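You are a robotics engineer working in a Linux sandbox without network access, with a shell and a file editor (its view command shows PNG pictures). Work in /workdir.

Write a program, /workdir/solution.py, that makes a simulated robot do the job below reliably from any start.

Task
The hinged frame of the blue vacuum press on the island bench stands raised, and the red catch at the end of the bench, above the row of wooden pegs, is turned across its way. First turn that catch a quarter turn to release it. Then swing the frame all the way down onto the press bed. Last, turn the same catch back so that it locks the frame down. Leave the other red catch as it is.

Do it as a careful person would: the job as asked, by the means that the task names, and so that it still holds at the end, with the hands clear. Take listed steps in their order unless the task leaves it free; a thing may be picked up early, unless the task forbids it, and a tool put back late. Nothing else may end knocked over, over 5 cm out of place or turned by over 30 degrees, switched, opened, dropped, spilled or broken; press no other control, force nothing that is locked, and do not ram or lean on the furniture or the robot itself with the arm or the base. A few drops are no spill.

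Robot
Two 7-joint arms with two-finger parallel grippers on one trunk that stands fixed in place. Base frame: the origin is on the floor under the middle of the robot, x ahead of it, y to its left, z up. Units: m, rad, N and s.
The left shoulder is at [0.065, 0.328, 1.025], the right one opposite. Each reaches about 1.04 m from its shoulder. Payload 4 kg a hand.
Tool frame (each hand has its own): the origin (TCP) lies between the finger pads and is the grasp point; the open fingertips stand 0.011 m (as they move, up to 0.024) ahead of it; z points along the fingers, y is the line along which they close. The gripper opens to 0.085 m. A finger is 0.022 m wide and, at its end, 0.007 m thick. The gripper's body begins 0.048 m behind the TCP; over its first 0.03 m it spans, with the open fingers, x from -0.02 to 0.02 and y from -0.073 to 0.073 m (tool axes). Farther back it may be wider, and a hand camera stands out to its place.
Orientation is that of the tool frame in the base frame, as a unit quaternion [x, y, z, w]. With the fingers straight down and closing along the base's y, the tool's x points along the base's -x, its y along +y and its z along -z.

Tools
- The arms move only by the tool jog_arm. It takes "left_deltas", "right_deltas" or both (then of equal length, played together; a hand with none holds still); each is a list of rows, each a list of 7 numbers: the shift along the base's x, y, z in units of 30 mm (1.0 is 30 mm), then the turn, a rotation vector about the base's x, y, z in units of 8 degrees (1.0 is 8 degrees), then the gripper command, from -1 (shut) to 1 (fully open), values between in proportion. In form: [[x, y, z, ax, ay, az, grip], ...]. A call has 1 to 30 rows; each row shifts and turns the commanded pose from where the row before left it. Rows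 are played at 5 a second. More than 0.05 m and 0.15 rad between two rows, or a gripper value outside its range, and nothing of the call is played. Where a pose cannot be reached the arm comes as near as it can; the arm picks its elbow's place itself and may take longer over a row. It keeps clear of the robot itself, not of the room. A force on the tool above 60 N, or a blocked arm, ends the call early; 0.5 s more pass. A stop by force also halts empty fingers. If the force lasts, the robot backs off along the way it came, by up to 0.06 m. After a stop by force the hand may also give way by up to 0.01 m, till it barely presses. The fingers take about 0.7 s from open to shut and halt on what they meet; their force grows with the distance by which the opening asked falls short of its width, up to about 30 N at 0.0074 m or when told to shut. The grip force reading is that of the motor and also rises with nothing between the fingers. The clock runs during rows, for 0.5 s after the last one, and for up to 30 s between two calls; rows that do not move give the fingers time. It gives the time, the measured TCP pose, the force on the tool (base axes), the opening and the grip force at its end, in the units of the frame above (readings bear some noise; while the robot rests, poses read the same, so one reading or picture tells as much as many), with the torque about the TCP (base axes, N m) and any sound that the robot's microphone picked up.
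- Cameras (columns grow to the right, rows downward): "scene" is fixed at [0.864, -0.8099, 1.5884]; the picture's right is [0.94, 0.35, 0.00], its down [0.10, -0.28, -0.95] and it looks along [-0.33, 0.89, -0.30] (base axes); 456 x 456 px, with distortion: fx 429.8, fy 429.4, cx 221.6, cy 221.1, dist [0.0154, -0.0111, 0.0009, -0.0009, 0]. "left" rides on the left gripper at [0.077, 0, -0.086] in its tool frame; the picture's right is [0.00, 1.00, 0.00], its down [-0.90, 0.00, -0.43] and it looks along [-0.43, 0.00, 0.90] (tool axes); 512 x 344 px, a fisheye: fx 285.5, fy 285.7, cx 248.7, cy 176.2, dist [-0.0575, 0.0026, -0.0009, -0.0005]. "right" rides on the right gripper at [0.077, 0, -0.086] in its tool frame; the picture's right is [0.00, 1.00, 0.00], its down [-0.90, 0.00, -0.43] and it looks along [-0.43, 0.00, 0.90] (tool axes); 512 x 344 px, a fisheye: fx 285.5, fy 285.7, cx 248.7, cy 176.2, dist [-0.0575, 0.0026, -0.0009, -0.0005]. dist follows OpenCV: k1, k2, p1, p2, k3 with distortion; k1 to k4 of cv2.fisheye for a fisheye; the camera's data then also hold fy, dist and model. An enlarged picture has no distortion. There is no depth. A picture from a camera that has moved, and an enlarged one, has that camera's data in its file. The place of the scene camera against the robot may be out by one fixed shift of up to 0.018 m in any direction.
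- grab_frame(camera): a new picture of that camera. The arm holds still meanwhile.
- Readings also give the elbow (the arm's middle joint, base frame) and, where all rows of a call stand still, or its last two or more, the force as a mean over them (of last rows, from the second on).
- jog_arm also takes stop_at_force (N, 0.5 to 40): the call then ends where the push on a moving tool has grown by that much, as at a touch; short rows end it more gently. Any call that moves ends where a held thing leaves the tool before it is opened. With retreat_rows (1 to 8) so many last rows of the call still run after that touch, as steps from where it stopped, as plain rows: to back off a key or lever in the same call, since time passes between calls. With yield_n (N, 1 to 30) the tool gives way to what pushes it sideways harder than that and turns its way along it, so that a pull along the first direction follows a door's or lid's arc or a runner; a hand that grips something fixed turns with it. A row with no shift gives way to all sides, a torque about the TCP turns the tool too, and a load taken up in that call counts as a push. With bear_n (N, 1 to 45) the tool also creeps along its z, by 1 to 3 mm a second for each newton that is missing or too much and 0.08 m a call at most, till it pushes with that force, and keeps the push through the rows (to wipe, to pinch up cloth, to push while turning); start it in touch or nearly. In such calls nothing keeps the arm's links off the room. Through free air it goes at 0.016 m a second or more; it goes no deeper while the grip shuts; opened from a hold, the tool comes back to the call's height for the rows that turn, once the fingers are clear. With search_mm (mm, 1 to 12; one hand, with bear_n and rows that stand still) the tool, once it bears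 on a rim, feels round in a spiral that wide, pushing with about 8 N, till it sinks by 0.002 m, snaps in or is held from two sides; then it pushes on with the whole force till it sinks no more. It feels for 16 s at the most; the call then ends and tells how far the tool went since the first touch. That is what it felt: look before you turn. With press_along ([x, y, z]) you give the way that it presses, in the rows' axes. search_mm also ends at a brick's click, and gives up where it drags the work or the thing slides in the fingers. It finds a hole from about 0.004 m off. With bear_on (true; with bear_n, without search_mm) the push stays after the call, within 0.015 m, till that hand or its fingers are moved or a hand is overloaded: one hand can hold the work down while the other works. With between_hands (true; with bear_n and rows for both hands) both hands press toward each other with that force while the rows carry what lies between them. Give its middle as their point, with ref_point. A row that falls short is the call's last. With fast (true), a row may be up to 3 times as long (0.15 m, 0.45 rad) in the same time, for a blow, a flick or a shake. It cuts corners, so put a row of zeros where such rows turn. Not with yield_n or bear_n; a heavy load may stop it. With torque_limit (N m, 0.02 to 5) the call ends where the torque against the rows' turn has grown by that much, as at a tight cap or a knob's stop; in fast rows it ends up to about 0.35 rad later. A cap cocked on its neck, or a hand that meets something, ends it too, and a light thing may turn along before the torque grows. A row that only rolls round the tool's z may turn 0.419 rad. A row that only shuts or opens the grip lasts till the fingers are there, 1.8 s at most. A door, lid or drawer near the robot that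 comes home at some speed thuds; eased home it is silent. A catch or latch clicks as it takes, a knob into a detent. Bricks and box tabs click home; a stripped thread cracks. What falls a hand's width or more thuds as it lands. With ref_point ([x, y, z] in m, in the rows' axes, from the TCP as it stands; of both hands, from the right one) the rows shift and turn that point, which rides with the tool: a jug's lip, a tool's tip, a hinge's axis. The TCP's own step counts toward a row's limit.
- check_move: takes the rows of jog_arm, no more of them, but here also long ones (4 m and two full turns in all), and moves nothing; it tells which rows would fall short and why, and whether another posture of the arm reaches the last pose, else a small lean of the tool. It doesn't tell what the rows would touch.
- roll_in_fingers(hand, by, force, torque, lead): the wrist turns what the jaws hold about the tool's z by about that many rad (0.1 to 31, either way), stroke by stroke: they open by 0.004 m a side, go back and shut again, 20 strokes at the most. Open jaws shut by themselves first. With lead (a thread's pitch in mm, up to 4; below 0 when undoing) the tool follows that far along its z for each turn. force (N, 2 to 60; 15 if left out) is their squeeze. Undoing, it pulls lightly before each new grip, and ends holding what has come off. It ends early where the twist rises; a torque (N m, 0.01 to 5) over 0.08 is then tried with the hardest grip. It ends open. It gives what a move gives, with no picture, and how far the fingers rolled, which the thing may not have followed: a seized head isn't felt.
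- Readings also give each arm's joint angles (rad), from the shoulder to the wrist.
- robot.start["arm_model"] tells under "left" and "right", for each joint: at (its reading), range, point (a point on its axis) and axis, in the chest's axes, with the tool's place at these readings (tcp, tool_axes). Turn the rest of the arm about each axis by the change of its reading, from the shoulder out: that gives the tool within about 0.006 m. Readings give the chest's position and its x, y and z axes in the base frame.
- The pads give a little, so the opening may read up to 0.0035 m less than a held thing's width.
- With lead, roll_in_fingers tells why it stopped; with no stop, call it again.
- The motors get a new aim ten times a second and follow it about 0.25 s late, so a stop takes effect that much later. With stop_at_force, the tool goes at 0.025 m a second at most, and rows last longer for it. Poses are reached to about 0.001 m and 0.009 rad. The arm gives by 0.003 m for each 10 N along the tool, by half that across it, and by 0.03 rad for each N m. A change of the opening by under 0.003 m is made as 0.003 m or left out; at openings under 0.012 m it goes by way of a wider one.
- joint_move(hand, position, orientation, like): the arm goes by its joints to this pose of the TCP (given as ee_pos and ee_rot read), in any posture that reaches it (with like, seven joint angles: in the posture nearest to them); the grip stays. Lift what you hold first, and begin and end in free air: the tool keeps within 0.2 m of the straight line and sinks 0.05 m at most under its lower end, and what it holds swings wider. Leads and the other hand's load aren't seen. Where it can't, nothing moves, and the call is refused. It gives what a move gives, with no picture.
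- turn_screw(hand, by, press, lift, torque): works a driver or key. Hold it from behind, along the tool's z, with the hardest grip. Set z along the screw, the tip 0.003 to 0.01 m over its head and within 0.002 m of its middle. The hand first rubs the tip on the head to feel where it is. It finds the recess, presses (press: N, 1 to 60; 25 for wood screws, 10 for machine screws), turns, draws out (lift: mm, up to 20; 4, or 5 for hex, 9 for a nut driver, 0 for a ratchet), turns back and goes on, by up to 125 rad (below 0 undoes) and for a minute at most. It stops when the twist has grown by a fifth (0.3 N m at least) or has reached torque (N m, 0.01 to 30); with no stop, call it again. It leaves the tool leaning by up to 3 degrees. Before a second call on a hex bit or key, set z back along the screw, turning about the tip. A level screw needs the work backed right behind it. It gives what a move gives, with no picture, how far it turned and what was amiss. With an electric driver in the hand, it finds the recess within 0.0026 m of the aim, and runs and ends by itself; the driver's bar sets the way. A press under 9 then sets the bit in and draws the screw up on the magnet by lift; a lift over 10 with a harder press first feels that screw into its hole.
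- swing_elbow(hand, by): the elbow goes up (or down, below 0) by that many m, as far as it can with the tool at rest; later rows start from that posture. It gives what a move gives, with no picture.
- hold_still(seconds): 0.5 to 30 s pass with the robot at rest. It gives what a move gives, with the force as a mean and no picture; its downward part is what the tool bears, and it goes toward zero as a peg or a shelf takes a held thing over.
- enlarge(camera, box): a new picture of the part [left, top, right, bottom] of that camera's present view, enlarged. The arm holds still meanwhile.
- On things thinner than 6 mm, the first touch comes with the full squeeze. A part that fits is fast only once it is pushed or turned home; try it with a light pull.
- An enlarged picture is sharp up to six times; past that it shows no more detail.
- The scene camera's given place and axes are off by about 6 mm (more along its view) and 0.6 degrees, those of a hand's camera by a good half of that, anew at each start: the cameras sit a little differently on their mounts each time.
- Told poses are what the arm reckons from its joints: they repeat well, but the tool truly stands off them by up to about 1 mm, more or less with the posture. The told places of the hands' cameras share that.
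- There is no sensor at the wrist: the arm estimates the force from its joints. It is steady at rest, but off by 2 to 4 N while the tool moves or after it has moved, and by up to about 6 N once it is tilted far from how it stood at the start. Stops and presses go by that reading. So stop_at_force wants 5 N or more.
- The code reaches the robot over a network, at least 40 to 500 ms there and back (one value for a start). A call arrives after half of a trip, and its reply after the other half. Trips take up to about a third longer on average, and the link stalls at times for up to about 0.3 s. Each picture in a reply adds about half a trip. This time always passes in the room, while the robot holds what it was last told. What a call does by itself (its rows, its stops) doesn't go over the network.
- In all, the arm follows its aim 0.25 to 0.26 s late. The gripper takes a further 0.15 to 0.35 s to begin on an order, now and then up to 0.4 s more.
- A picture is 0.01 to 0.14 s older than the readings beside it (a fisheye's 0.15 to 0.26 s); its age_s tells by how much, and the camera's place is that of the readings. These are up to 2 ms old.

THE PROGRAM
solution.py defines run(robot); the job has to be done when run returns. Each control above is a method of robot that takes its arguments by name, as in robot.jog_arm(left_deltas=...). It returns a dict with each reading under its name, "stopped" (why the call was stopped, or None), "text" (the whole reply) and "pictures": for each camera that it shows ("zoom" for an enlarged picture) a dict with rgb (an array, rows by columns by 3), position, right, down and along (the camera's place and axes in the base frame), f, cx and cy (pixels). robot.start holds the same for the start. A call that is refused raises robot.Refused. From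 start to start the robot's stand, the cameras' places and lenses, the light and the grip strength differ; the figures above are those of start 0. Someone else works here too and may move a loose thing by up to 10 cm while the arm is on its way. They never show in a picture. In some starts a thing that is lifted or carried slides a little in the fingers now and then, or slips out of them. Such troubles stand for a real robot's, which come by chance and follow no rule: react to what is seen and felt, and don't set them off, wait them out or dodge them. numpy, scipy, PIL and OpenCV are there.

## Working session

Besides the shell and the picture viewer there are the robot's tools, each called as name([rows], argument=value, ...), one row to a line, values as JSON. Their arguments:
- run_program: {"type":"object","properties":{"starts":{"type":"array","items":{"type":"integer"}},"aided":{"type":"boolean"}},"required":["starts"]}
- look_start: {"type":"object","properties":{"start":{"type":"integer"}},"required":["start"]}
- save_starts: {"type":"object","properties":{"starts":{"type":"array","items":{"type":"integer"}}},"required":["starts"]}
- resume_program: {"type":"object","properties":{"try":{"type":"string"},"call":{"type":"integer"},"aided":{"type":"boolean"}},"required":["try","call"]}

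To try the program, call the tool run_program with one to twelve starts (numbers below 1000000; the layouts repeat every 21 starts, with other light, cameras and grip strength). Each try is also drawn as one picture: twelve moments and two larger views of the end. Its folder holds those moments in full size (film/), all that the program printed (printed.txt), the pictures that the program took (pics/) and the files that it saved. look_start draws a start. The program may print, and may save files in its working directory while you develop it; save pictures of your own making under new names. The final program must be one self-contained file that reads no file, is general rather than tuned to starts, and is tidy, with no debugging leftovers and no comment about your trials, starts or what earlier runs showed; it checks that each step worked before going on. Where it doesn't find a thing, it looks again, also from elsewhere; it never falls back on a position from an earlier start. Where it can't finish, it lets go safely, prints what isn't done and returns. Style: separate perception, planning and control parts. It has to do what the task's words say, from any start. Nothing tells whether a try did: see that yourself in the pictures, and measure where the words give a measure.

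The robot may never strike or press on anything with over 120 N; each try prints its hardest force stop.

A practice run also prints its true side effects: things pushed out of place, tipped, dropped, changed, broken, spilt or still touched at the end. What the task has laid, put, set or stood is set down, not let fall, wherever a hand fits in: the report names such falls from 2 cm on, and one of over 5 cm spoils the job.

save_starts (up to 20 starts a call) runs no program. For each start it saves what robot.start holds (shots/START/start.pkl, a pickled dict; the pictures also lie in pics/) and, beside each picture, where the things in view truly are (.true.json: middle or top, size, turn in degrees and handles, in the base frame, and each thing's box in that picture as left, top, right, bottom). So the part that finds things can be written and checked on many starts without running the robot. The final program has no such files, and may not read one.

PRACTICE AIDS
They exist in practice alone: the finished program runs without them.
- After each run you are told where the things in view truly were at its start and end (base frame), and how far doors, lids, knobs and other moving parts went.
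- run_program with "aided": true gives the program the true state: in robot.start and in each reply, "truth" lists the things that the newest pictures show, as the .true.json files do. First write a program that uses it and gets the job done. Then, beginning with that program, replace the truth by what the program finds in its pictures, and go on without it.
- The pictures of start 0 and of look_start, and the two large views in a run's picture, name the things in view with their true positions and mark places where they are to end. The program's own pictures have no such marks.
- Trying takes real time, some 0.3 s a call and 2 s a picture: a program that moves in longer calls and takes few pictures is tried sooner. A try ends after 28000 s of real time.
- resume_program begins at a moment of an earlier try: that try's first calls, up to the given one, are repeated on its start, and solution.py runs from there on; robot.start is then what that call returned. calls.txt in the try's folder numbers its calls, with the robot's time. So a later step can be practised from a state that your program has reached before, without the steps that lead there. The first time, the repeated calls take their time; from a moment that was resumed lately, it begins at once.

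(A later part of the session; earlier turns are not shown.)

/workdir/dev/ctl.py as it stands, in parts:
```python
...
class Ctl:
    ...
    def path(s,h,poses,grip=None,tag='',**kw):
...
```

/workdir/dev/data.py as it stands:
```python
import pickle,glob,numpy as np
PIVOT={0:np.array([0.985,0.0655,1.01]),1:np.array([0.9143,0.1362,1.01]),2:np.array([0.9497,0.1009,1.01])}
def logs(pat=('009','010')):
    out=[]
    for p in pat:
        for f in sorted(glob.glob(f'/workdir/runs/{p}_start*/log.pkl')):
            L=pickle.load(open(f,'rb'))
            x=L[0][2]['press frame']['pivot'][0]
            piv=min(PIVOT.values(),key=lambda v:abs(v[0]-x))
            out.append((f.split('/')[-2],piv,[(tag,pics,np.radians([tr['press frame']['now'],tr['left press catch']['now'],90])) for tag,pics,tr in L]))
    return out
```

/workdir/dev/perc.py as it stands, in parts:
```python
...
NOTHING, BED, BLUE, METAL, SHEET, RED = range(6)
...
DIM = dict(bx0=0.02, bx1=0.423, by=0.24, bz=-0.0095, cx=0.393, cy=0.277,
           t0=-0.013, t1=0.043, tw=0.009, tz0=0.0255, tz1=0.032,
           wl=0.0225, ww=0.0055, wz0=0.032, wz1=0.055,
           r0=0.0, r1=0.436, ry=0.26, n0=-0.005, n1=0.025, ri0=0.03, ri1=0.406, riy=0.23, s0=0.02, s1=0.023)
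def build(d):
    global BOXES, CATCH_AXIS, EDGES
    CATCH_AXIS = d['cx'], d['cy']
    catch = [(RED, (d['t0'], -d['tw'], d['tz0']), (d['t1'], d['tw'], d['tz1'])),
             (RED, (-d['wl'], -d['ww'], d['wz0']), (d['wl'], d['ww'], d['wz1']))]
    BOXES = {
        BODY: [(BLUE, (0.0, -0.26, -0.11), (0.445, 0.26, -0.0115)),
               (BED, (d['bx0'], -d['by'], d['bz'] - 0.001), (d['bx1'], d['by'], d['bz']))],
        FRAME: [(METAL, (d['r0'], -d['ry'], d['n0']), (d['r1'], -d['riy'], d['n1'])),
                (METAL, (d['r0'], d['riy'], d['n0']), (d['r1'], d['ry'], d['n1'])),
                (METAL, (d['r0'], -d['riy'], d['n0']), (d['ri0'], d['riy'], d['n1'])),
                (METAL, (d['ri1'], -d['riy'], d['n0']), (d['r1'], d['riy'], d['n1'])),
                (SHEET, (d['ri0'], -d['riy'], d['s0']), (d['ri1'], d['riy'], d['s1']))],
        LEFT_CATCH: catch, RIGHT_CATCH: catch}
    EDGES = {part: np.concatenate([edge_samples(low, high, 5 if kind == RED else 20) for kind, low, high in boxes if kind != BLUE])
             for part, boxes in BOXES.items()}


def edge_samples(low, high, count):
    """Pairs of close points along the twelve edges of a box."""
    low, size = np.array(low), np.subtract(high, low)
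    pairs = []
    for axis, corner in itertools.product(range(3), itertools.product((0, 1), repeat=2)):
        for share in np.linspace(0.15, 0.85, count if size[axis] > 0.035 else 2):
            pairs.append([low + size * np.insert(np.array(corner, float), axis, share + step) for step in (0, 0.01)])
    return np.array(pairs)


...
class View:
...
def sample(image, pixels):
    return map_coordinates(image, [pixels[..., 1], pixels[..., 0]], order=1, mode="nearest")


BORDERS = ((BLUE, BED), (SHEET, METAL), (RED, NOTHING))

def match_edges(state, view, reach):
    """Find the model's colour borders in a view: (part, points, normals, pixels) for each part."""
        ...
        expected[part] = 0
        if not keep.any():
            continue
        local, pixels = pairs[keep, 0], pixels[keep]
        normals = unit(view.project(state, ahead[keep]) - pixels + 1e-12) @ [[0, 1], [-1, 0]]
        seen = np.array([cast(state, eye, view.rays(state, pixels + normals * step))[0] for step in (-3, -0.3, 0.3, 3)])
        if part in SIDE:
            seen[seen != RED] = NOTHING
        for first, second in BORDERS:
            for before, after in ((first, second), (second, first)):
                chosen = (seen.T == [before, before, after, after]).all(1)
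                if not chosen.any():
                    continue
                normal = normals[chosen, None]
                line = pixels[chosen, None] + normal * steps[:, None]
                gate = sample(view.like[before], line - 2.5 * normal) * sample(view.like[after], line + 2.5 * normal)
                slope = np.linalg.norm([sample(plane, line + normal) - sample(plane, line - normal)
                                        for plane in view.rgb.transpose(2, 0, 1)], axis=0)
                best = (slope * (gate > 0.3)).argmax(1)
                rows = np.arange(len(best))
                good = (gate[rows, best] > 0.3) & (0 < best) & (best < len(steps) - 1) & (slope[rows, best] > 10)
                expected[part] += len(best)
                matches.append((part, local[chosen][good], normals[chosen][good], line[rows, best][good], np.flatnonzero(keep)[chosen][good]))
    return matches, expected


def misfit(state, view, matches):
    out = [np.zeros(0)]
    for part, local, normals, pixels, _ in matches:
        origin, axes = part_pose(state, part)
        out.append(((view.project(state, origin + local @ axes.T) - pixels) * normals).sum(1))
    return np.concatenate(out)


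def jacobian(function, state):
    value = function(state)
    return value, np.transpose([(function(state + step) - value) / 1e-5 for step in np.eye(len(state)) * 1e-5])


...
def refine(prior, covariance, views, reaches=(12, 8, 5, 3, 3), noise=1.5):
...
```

View /workdir/tmp/o.png

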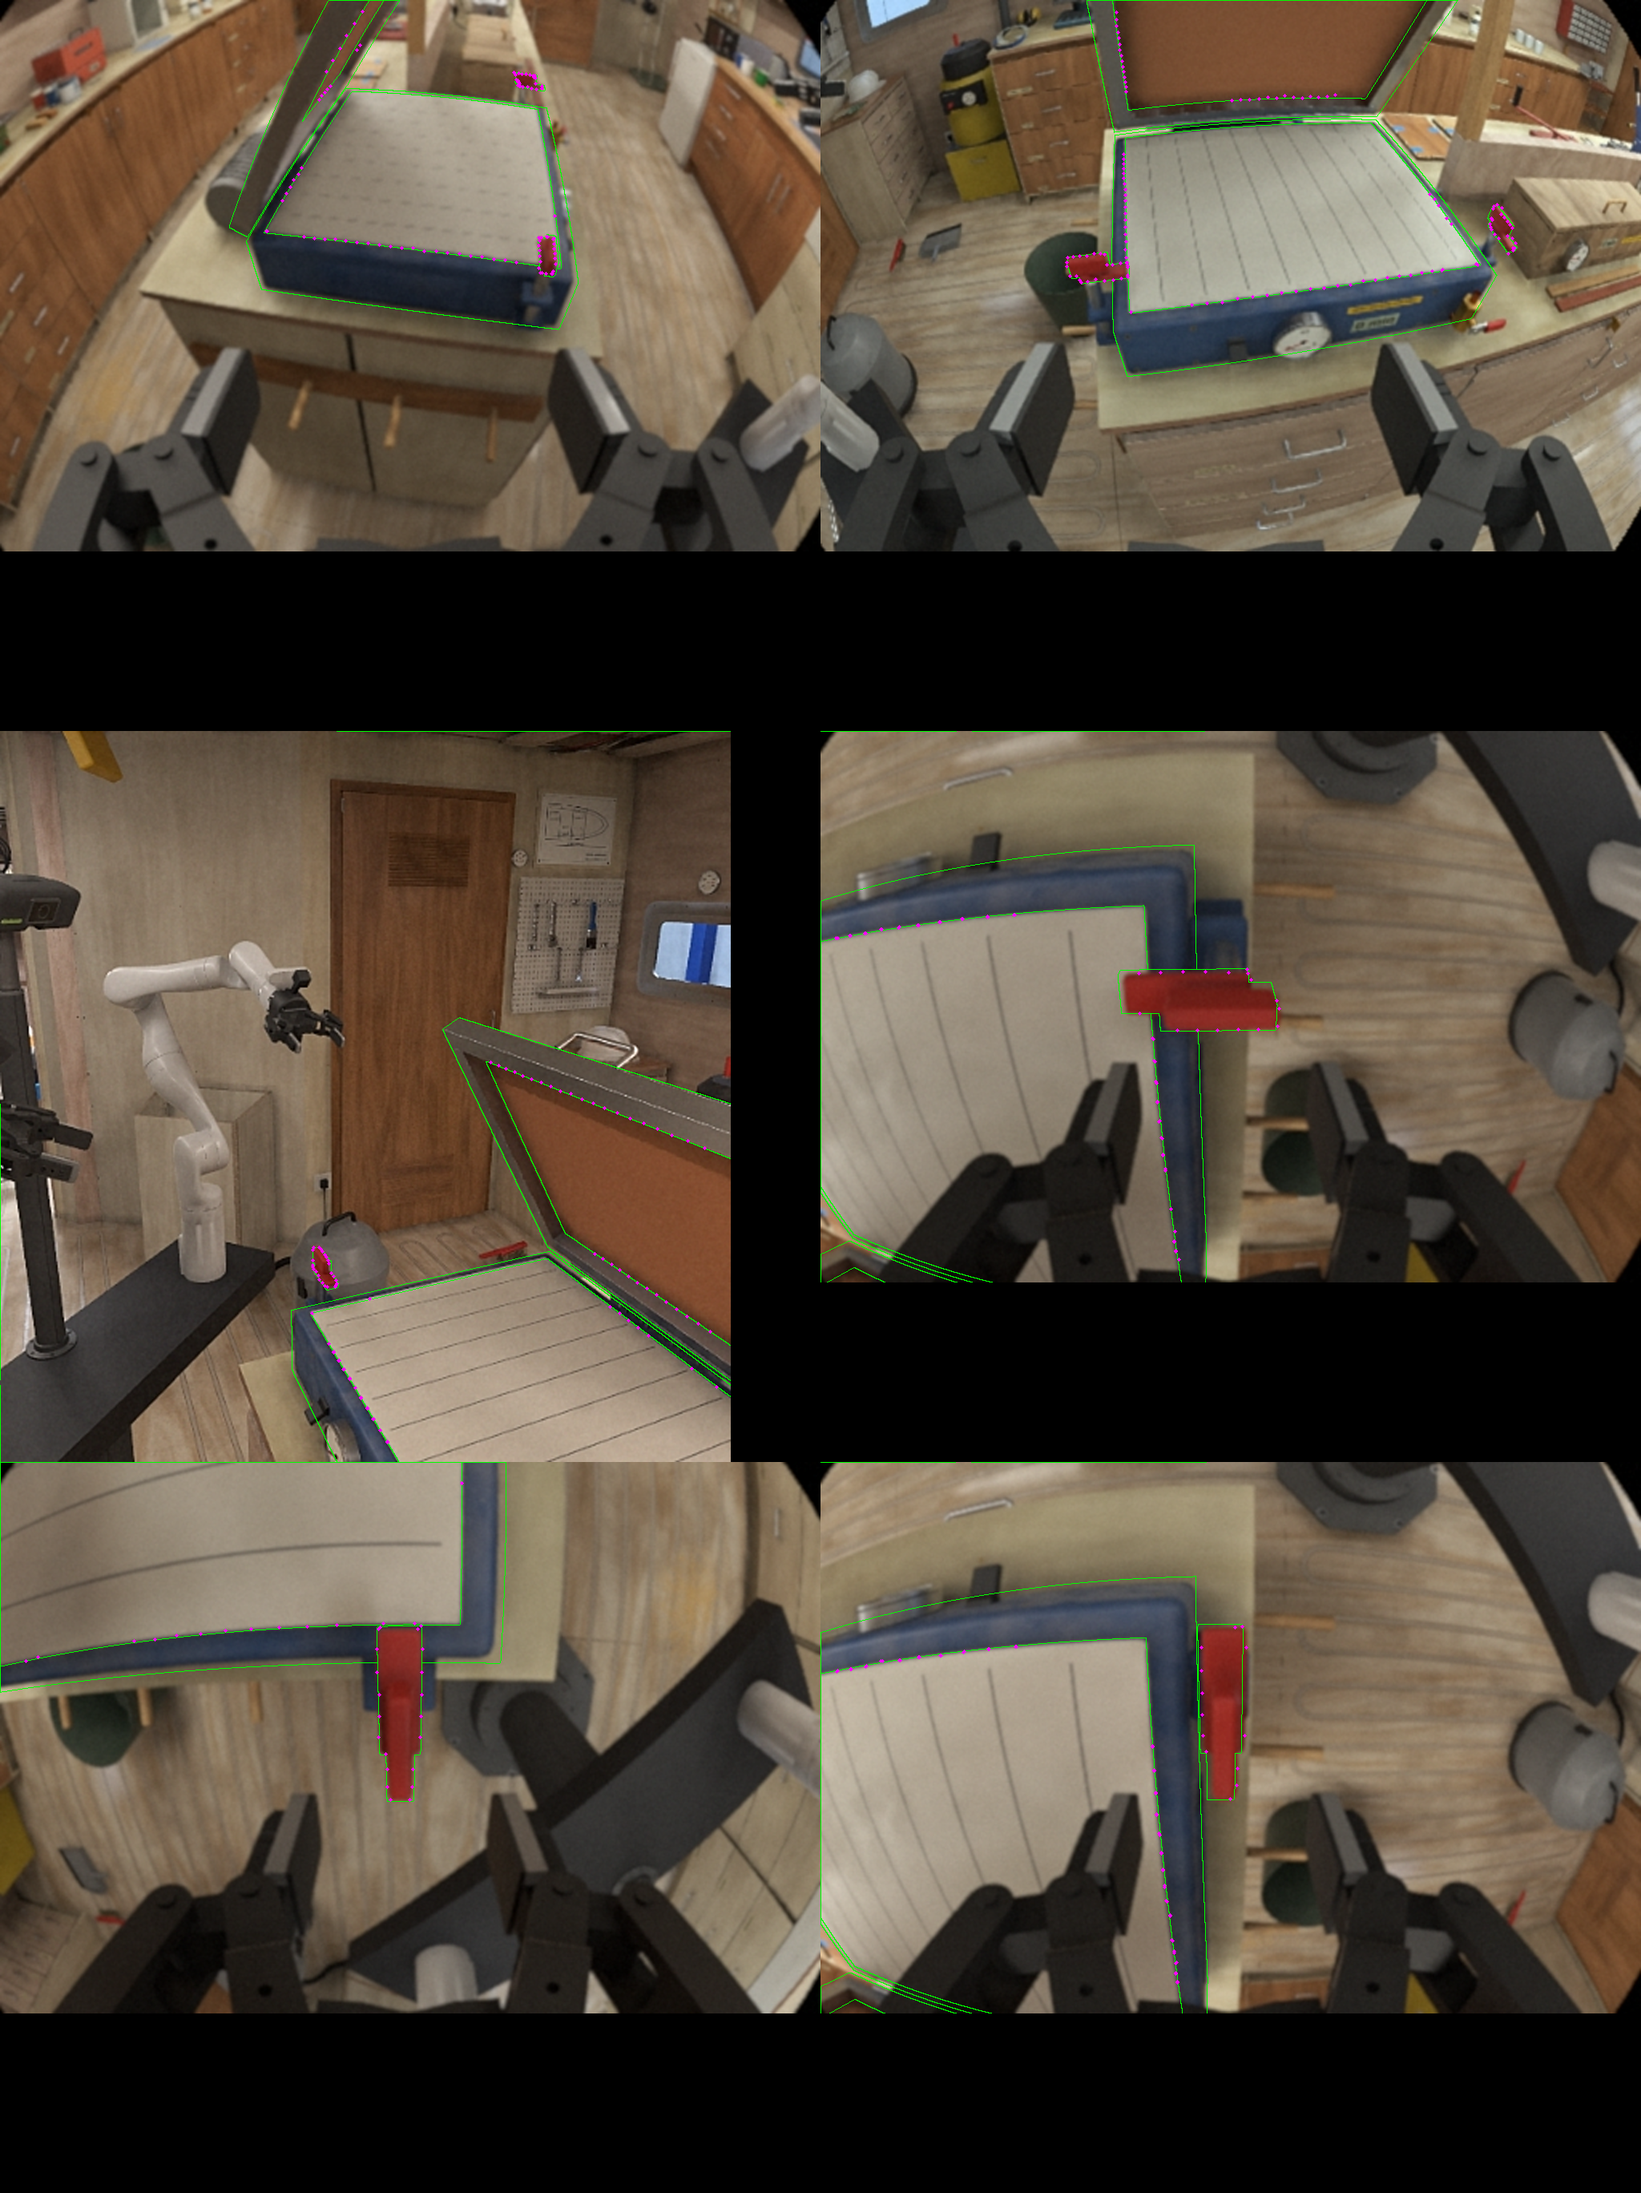

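```bash
cd /workdir && python3 - <<'EOF'
s=open('dev/perc.py').read()
s=s.replace('''edge_samples(low, high, 5 if kind == RED else 20)''','''edge_samples(low, high, 0.006 if kind == RED else 0.012)''')
s=s.replace('''def edge_samples(low, high, count):''','''def edge_samples(low, high, spacing):''')
s=s.replace('''        for share in np.linspace(0.15, 0.85, count if size[axis] > 0.035 else 2):
''','''        count = COUNTS.setdefault((round(size[axis], 4) if not FIX else len(COUNTS), spacing), round(size[axis] / spacing)) if False else int(round(round(size[axis] / spacing + 0.13)))
        for share in (np.arange(count) + 0.5) / max(count, 1):
''').replace('''COUNTS.setdefault((round(size[axis], 4) if not FIX else len(COUNTS), spacing), round(size[axis] / spacing)) if False else int(round(round(size[axis] / spacing + 0.13)))''','''round(size[axis] / spacing + 0.013)''')
s=s.replace('''BORDERS = ((BLUE, BED), (SHEET, METAL), (RED, NOTHING))''','''BORDERS = ((BLUE, BED, (-1, 0, 1)), (SHEET, METAL, (1, 0, -1)), (RED, NOTHING, (1, -2, 1)))''')
a=s.index("        for first, second in BORDERS:");b=s.index("    return matches, expected")
s=s[:a]+'''        for inner, outer, contrast in BORDERS:
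            way = (seen.T == [inner, inner, outer, outer]).all(1) * 1 - (seen.T == [outer, outer, inner, inner]).all(1)
            chosen = way != 0
            if not chosen.any():
                continue
            outward = (normals * way[:, None])[chosen, None]
            line = pixels[chosen, None] + outward * steps[:, None]
            shade = np.log(view.rgb + 4) @ contrast
            fits = ((sample(view.like[inner], line - 2.5 * outward) > 0.3)
                    & (sample(shade, line - 2.5 * outward) - sample(shade, line + 2.5 * outward) > 0.15))
            slope = fits * np.linalg.norm([sample(plane, line + outward) - sample(plane, line - outward)
                                           for plane in view.rgb.transpose(2, 0, 1)], axis=0)
            rows, best = np.arange(len(line)), slope[:, 1:-1].argmax(1) + 1
            good = np.minimum(slope[rows, best - 1], slope[rows, best + 1]) > 8
            good &= slope[rows, best] >= slope.max(1)
            expected[part] += len(best)
            matches.append((part, local[chosen][good], outward[good, 0], line[rows, best][good], np.flatnonzero(keep)[chosen][good]))
'''+s[b:]
open('dev/perc.py','w').write(s)
EOF
cat > dev/calib.py <<'EOF'
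import sys,time,pickle; sys.path.insert(0,'/workdir/dev')
import perc as pc, numpy as np
from data import logs
np.set_printoptions(precision=2,suppress=True,linewidth=170)
L=logs()
names=[k for k in pc.DIM if k not in('r0','r1','ry','wz0')]
for it in range(3):
    d0=dict(pc.DIM);pc.build(d0);E0={p:e[:,0].copy() for p,e in pc.EDGES.items()}
    dE={}
    for k in names:
        d=dict(d0);d[k]+=1e-6;pc.build(d);dE[k]={p:(e[:,0]-E0[p])/1e-6 for p,e in pc.EDGES.items()}
    pc.build(d0)
    H=np.eye(len(names))/0.004**2;g=np.zeros(len(names));allr=[];M=[]
    for name,piv,seq in L:
        st=np.r_[piv,-135*pc.DEG,seq[0][2],np.zeros(18)]
        cov=np.diag(np.r_[[1e-4]*3,1e-4,[1e-4]*3,pc.MOUNT_SPREAD]**2)
        obs=[]
        for tag,pics,ang in seq:
            if tag in('prerail',): continue
            st[4:7]=ang
            if tag in('closed','closed90','locked','end','barout'): st[4]=max(0,ang[0]) if ang[0]<0.05 else 0
            views=[pc.View(c,p) for c,p in pics.items()]
            st,cov,found=pc.refine(st,cov,views,(6,3,3));cov=cov+np.diag(np.r_[[0]*4,[1e-8]*3,[0]*18])
            obs+=[(st[4:7].copy(),v) for v in views]
        Jm=[];Jd=[];r=[]
        for ang,v in obs:
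            s=st.copy();s[4:7]=ang;m,_=pc.match_edges(s,v,3)
            e,J=pc.jacobian(lambda x:pc.misfit(x,v,m),s);cols=[]
            for k in names:
                if k in('cx','cy'):
                    old=pc.CATCH_AXIS;pc.CATCH_AXIS=(old[0]+1e-5*(k=='cx'),old[1]+1e-5*(k=='cy'));cols.append((pc.misfit(s,v,m)-e)/1e-5);pc.CATCH_AXIS=old
                else: cols.append((pc.misfit(s,v,[(a,b+dE[k][a][i]*1e-5,c,d,i) for a,b,c,d,i in m])-e)/1e-5)
            r.append(e);Jm.append(J[:,7:]);Jd.append(np.array(cols).T)
        r=np.concatenate(r);Jm=np.concatenate(Jm);Jd=np.concatenate(Jd);w=1/(1+r**2)/1.5**2
        A=(Jm.T*w)@Jm+np.diag(pc.MOUNT_SPREAD**-2.);B=(Jm.T*w)@Jd;bm=(Jm.T*w)@r+st[7:]/pc.MOUNT_SPREAD**2
        H+=(Jd.T*w)@Jd-B.T@np.linalg.solve(A,B);g+=(Jd.T*w)@r-B.T@np.linalg.solve(A,bm);allr.append(r);M.append(st[7:])
    dd=-np.linalg.solve(H,g);sd=np.sqrt(np.diag(np.linalg.inv(H)));r=np.concatenate(allr)
    print(len(r),r.std(),np.median(abs(r)))
    for k,x in zip(names,dd): pc.DIM[k]+=x
    print({k:(round(pc.DIM[k]*1e3,2),round(s*1e3,2)) for k,s in zip(names,sd.tolist())}.__repr__().replace('np.float64',''))
M=np.array(M);print(M*np.tile([1e3]*3+[57.3]*3,3))
EOF
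time python3 dev/calib.py
```

```text
24703 1.052273073170558 0.5000000000000266
{'bx0': ((22.05), 0.32), 'bx1': ((422.73), 0.09), 'by': ((239.9), 0.08), 'bz': ((-7.92), 0.16), 'cx': ((392.73), 0.07), 'cy': ((277.65), 0.08), 't0': ((-11.7), 0.22), 't1': ((42.63), 0.13), 'tw': ((8.86), 0.06), 'tz0': ((27.16), 0.2), 'tz1': ((32.91), 0.25), 'wl': ((21.63), 0.1), 'ww': ((4.84), 0.07), 'wz1': ((55.26), 0.19), 'n0': ((-3.14), 0.24), 'n1': ((25.11), 0.16), 'ri0': ((34.96), 0.3), 'ri1': ((407.85), 0.14), 'riy': ((226.91), 0.16), 's0': ((18.46), 0.23), 's1': ((22.86), 0.15)}
25627 0.7707464507284545 0.25000000000002015
{'bx0': ((22.33), 0.3), 'bx1': ((422.7), 0.08), 'by': ((239.87), 0.07), 'bz': ((-7.14), 0.15), 'cx': ((392.72), 0.06), 'cy': ((277.93), 0.06), 't0': ((-11.47), 0.15), 't1': ((42.46), 0.11), 'tw': ((8.84), 0.05), 'tz0': ((27.99), 0.18), 'tz1': ((33.47), 0.22), 'wl': ((21.41), 0.09), 'ww': ((4.68), 0.06), 'wz1': ((55.78), 0.18), 'n0': ((-2.24), 0.21), 'n1': ((25.16), 0.13), 'ri0': ((35.88), 0.21), 'ri1': ((408.11), 0.09), 'riy': ((226.15), 0.09), 's0': ((18.7), 0.21), 's1': ((22.93), 0.14)}
25742 0.7189065568446269 0.25000000000001105
{'bx0': ((22.3), 0.3), 'bx1': ((422.69), 0.08), 'by': ((239.88), 0.07), 'bz': ((-6.77), 0.15), 'cx': ((392.7), 0.06), 'cy': ((278.04), 0.06), 't0': ((-11.43), 0.15), 't1': ((42.37), 0.11), 'tw': ((8.85), 0.04), 'tz0': ((28.39), 0.17), 'tz1': ((33.8), 0.22), 'wl': ((21.31), 0.09), 'ww': ((4.62), 0.06), 'wz1': ((56.16), 0.17), 'n0': ((-1.57), 0.21), 'n1': ((25.3), 0.12), 'ri0': ((36.0), 0.2), 'ri1': ((408.16), 0.09), 'riy': ((225.97), 0.08), 's0': ((19.03), 0.2), 's1': ((23.02), 0.13)}
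[[ -1.51   0.41  -4.08  -0.31   0.18   0.07   0.74   4.71   2.16  -0.26  -0.06   0.05   0.32   1.89  -7.62  -0.12  -0.08  -0.54]
 [ -2.25   0.97   2.55  -0.35   0.02  -0.13   3.48   0.98  -4.06  -0.13   0.07   0.18   6.74   4.4   -8.61  -0.61   0.2   -0.52]
 [  1.53  -0.71 -10.98  -0.07   0.02  -0.01   0.13   2.13   5.93  -0.23  -0.14   0.18   6.02   4.08 -25.77   0.15   0.07  -0.14]
 [  1.79  -2.47   1.6    0.13  -0.01  -0.1   -0.84   4.91  -4.58  -0.    -0.34   0.     3.8    2.09  -9.27  -0.12  -0.05  -0.09]
 [ -0.43  -0.26  -2.46  -0.29   0.08   0.2    0.48   1.02   5.39  -0.38   0.17  -0.01  11.13  10.52 -15.45  -0.43   0.08   0.11]
 [ -0.35   0.72   0.18  -0.14   0.12   0.19   1.25   2.62  -1.07  -0.25   0.14   0.11   6.66   2.49  13.73   0.28  -0.66  -0.48]
 [  3.1   -1.35  -1.12  -0.52   0.     0.14   2.79  -0.62   3.06  -0.18  -0.    -0.26   4.84   1.88  10.7   -0.33  -0.08   0.16]
 [ -2.66  -0.42   1.61   0.13   0.33  -0.04  -5.5    1.36   7.73  -0.17   0.47  -0.13   2.88   1.08   4.71  -0.45  -0.18   0.46]
 [  1.2   -0.89   0.63   0.43  -0.24  -0.18   0.25   3.63   2.18  -0.22   0.06  -0.19  -6.35   0.38  -9.64   0.26   0.66   0.16]]
real	0m42.274s
user	0m44.618s
sys	0m0.567s
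```

```bash
cd /workdir && sed -i 's/^MOUNT_SPREAD = .*/MOUNT_SPREAD = np.array([0.0025, 0.0025, 0.005, 0.3 * DEG, 0.3 * DEG, 0.3 * DEG] * 2 + [0.006, 0.006, 0.014, 0.5 * DEG, 0.5 * DEG, 0.5 * DEG])/' dev/perc.py && sed -i 's/for it in range(3):/for it in range(10):/' dev/calib.py && time python3 dev/calib.py | tail -15
```

```text
25692 0.712651773190923 0.2500000000000114
{'bx0': ((22.07), 0.3), 'bx1': ((422.64), 0.08), 'by': ((239.9), 0.06), 'bz': ((-6.39), 0.14), 'cx': ((392.64), 0.06), 'cy': ((278.12), 0.06), 't0': ((-11.39), 0.14), 't1': ((42.3), 0.11), 'tw': ((8.87), 0.04), 'tz0': ((28.84), 0.17), 'tz1': ((34.2), 0.22), 'wl': ((21.26), 0.09), 'ww': ((4.6), 0.06), 'wz1': ((56.61), 0.17), 'n0': ((-0.41), 0.19), 'n1': ((25.6), 0.12), 'ri0': ((35.82), 0.2), 'ri1': ((408.14), 0.09), 'riy': ((225.95), 0.08), 's0': ((19.56), 0.2), 's1': ((23.14), 0.13)}
25693 0.7135714402949915 0.25000000000001166
{'bx0': ((22.05), 0.3), 'bx1': ((422.64), 0.08), 'by': ((239.91), 0.06), 'bz': ((-6.38), 0.14), 'cx': ((392.63), 0.06), 'cy': ((278.12), 0.06), 't0': ((-11.39), 0.14), 't1': ((42.3), 0.11), 'tw': ((8.87), 0.04), 'tz0': ((28.85), 0.17), 'tz1': ((34.21), 0.22), 'wl': ((21.26), 0.09), 'ww': ((4.6), 0.06), 'wz1': ((56.62), 0.17), 'n0': ((-0.38), 0.19), 'n1': ((25.61), 0.12), 'ri0': ((35.81), 0.2), 'ri1': ((408.14), 0.09), 'riy': ((225.96), 0.08), 's0': ((19.57), 0.2), 's1': ((23.13), 0.13)}
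25681 0.7131703911467808 0.2500000000000114
{'bx0': ((22.06), 0.3), 'bx1': ((422.63), 0.08), 'by': ((239.91), 0.06), 'bz': ((-6.37), 0.14), 'cx': ((392.63), 0.06), 'cy': ((278.12), 0.06), 't0': ((-11.38), 0.14), 't1': ((42.29), 0.11), 'tw': ((8.87), 0.04), 'tz0': ((28.85), 0.17), 'tz1': ((34.22), 0.22), 'wl': ((21.26), 0.09), 'ww': ((4.59), 0.06), 'wz1': ((56.62), 0.17), 'n0': ((-0.37), 0.19), 'n1': ((25.61), 0.12), 'ri0': ((35.81), 0.2), 'ri1': ((408.14), 0.09), 'riy': ((225.97), 0.08), 's0': ((19.57), 0.2), 's1': ((23.13), 0.13)}
[[ -1.45   0.95  -4.51  -0.24   0.16   0.05   0.15   3.87   1.85  -0.29  -0.01   0.05  -0.41   0.83  -9.2   -0.11  -0.03  -0.53]
 [ -2.09   1.54   2.43  -0.25  -0.    -0.12   2.85   0.2   -4.58  -0.17   0.12   0.17   6.27   2.39  -9.97  -0.66   0.24  -0.48]
 [  1.66  -0.21 -11.75  -0.     0.01  -0.05  -0.49   1.73   5.58  -0.23  -0.1    0.18   4.31   1.51 -26.83   0.07   0.18  -0.09]
 [  1.86  -1.86   1.32   0.23  -0.02  -0.1   -1.45   4.18  -5.14  -0.03  -0.28   0.     2.49  -0.14  -9.76  -0.2    0.02  -0.08]
 [ -0.37   0.34  -2.86  -0.19   0.07   0.2   -0.04   0.36   5.1   -0.4    0.21  -0.02   9.6    8.58 -15.59  -0.48   0.18   0.11]
 [ -0.3    1.23  -0.24  -0.06   0.11   0.18   0.71   1.56  -1.69  -0.31   0.18   0.13   6.47   0.26  10.32   0.23  -0.62  -0.39]
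 [  3.12  -0.74  -1.44  -0.42  -0.     0.14   2.22  -1.29   2.57  -0.2    0.04  -0.26   3.75  -0.66   7.88  -0.38  -0.04   0.16]
 [ -2.61   0.03   1.29   0.21   0.32  -0.05  -5.98   0.93   7.42  -0.17   0.51  -0.12   2.43  -0.41   2.58  -0.46  -0.16   0.48]
 [  1.22  -0.38   0.19   0.5   -0.25  -0.18  -0.37   2.91   1.88  -0.24   0.11  -0.17  -5.94  -1.43 -11.74   0.22   0.66   0.23]]
real	2m18.821s
user	2m27.118s
sys	0m1.012s
```

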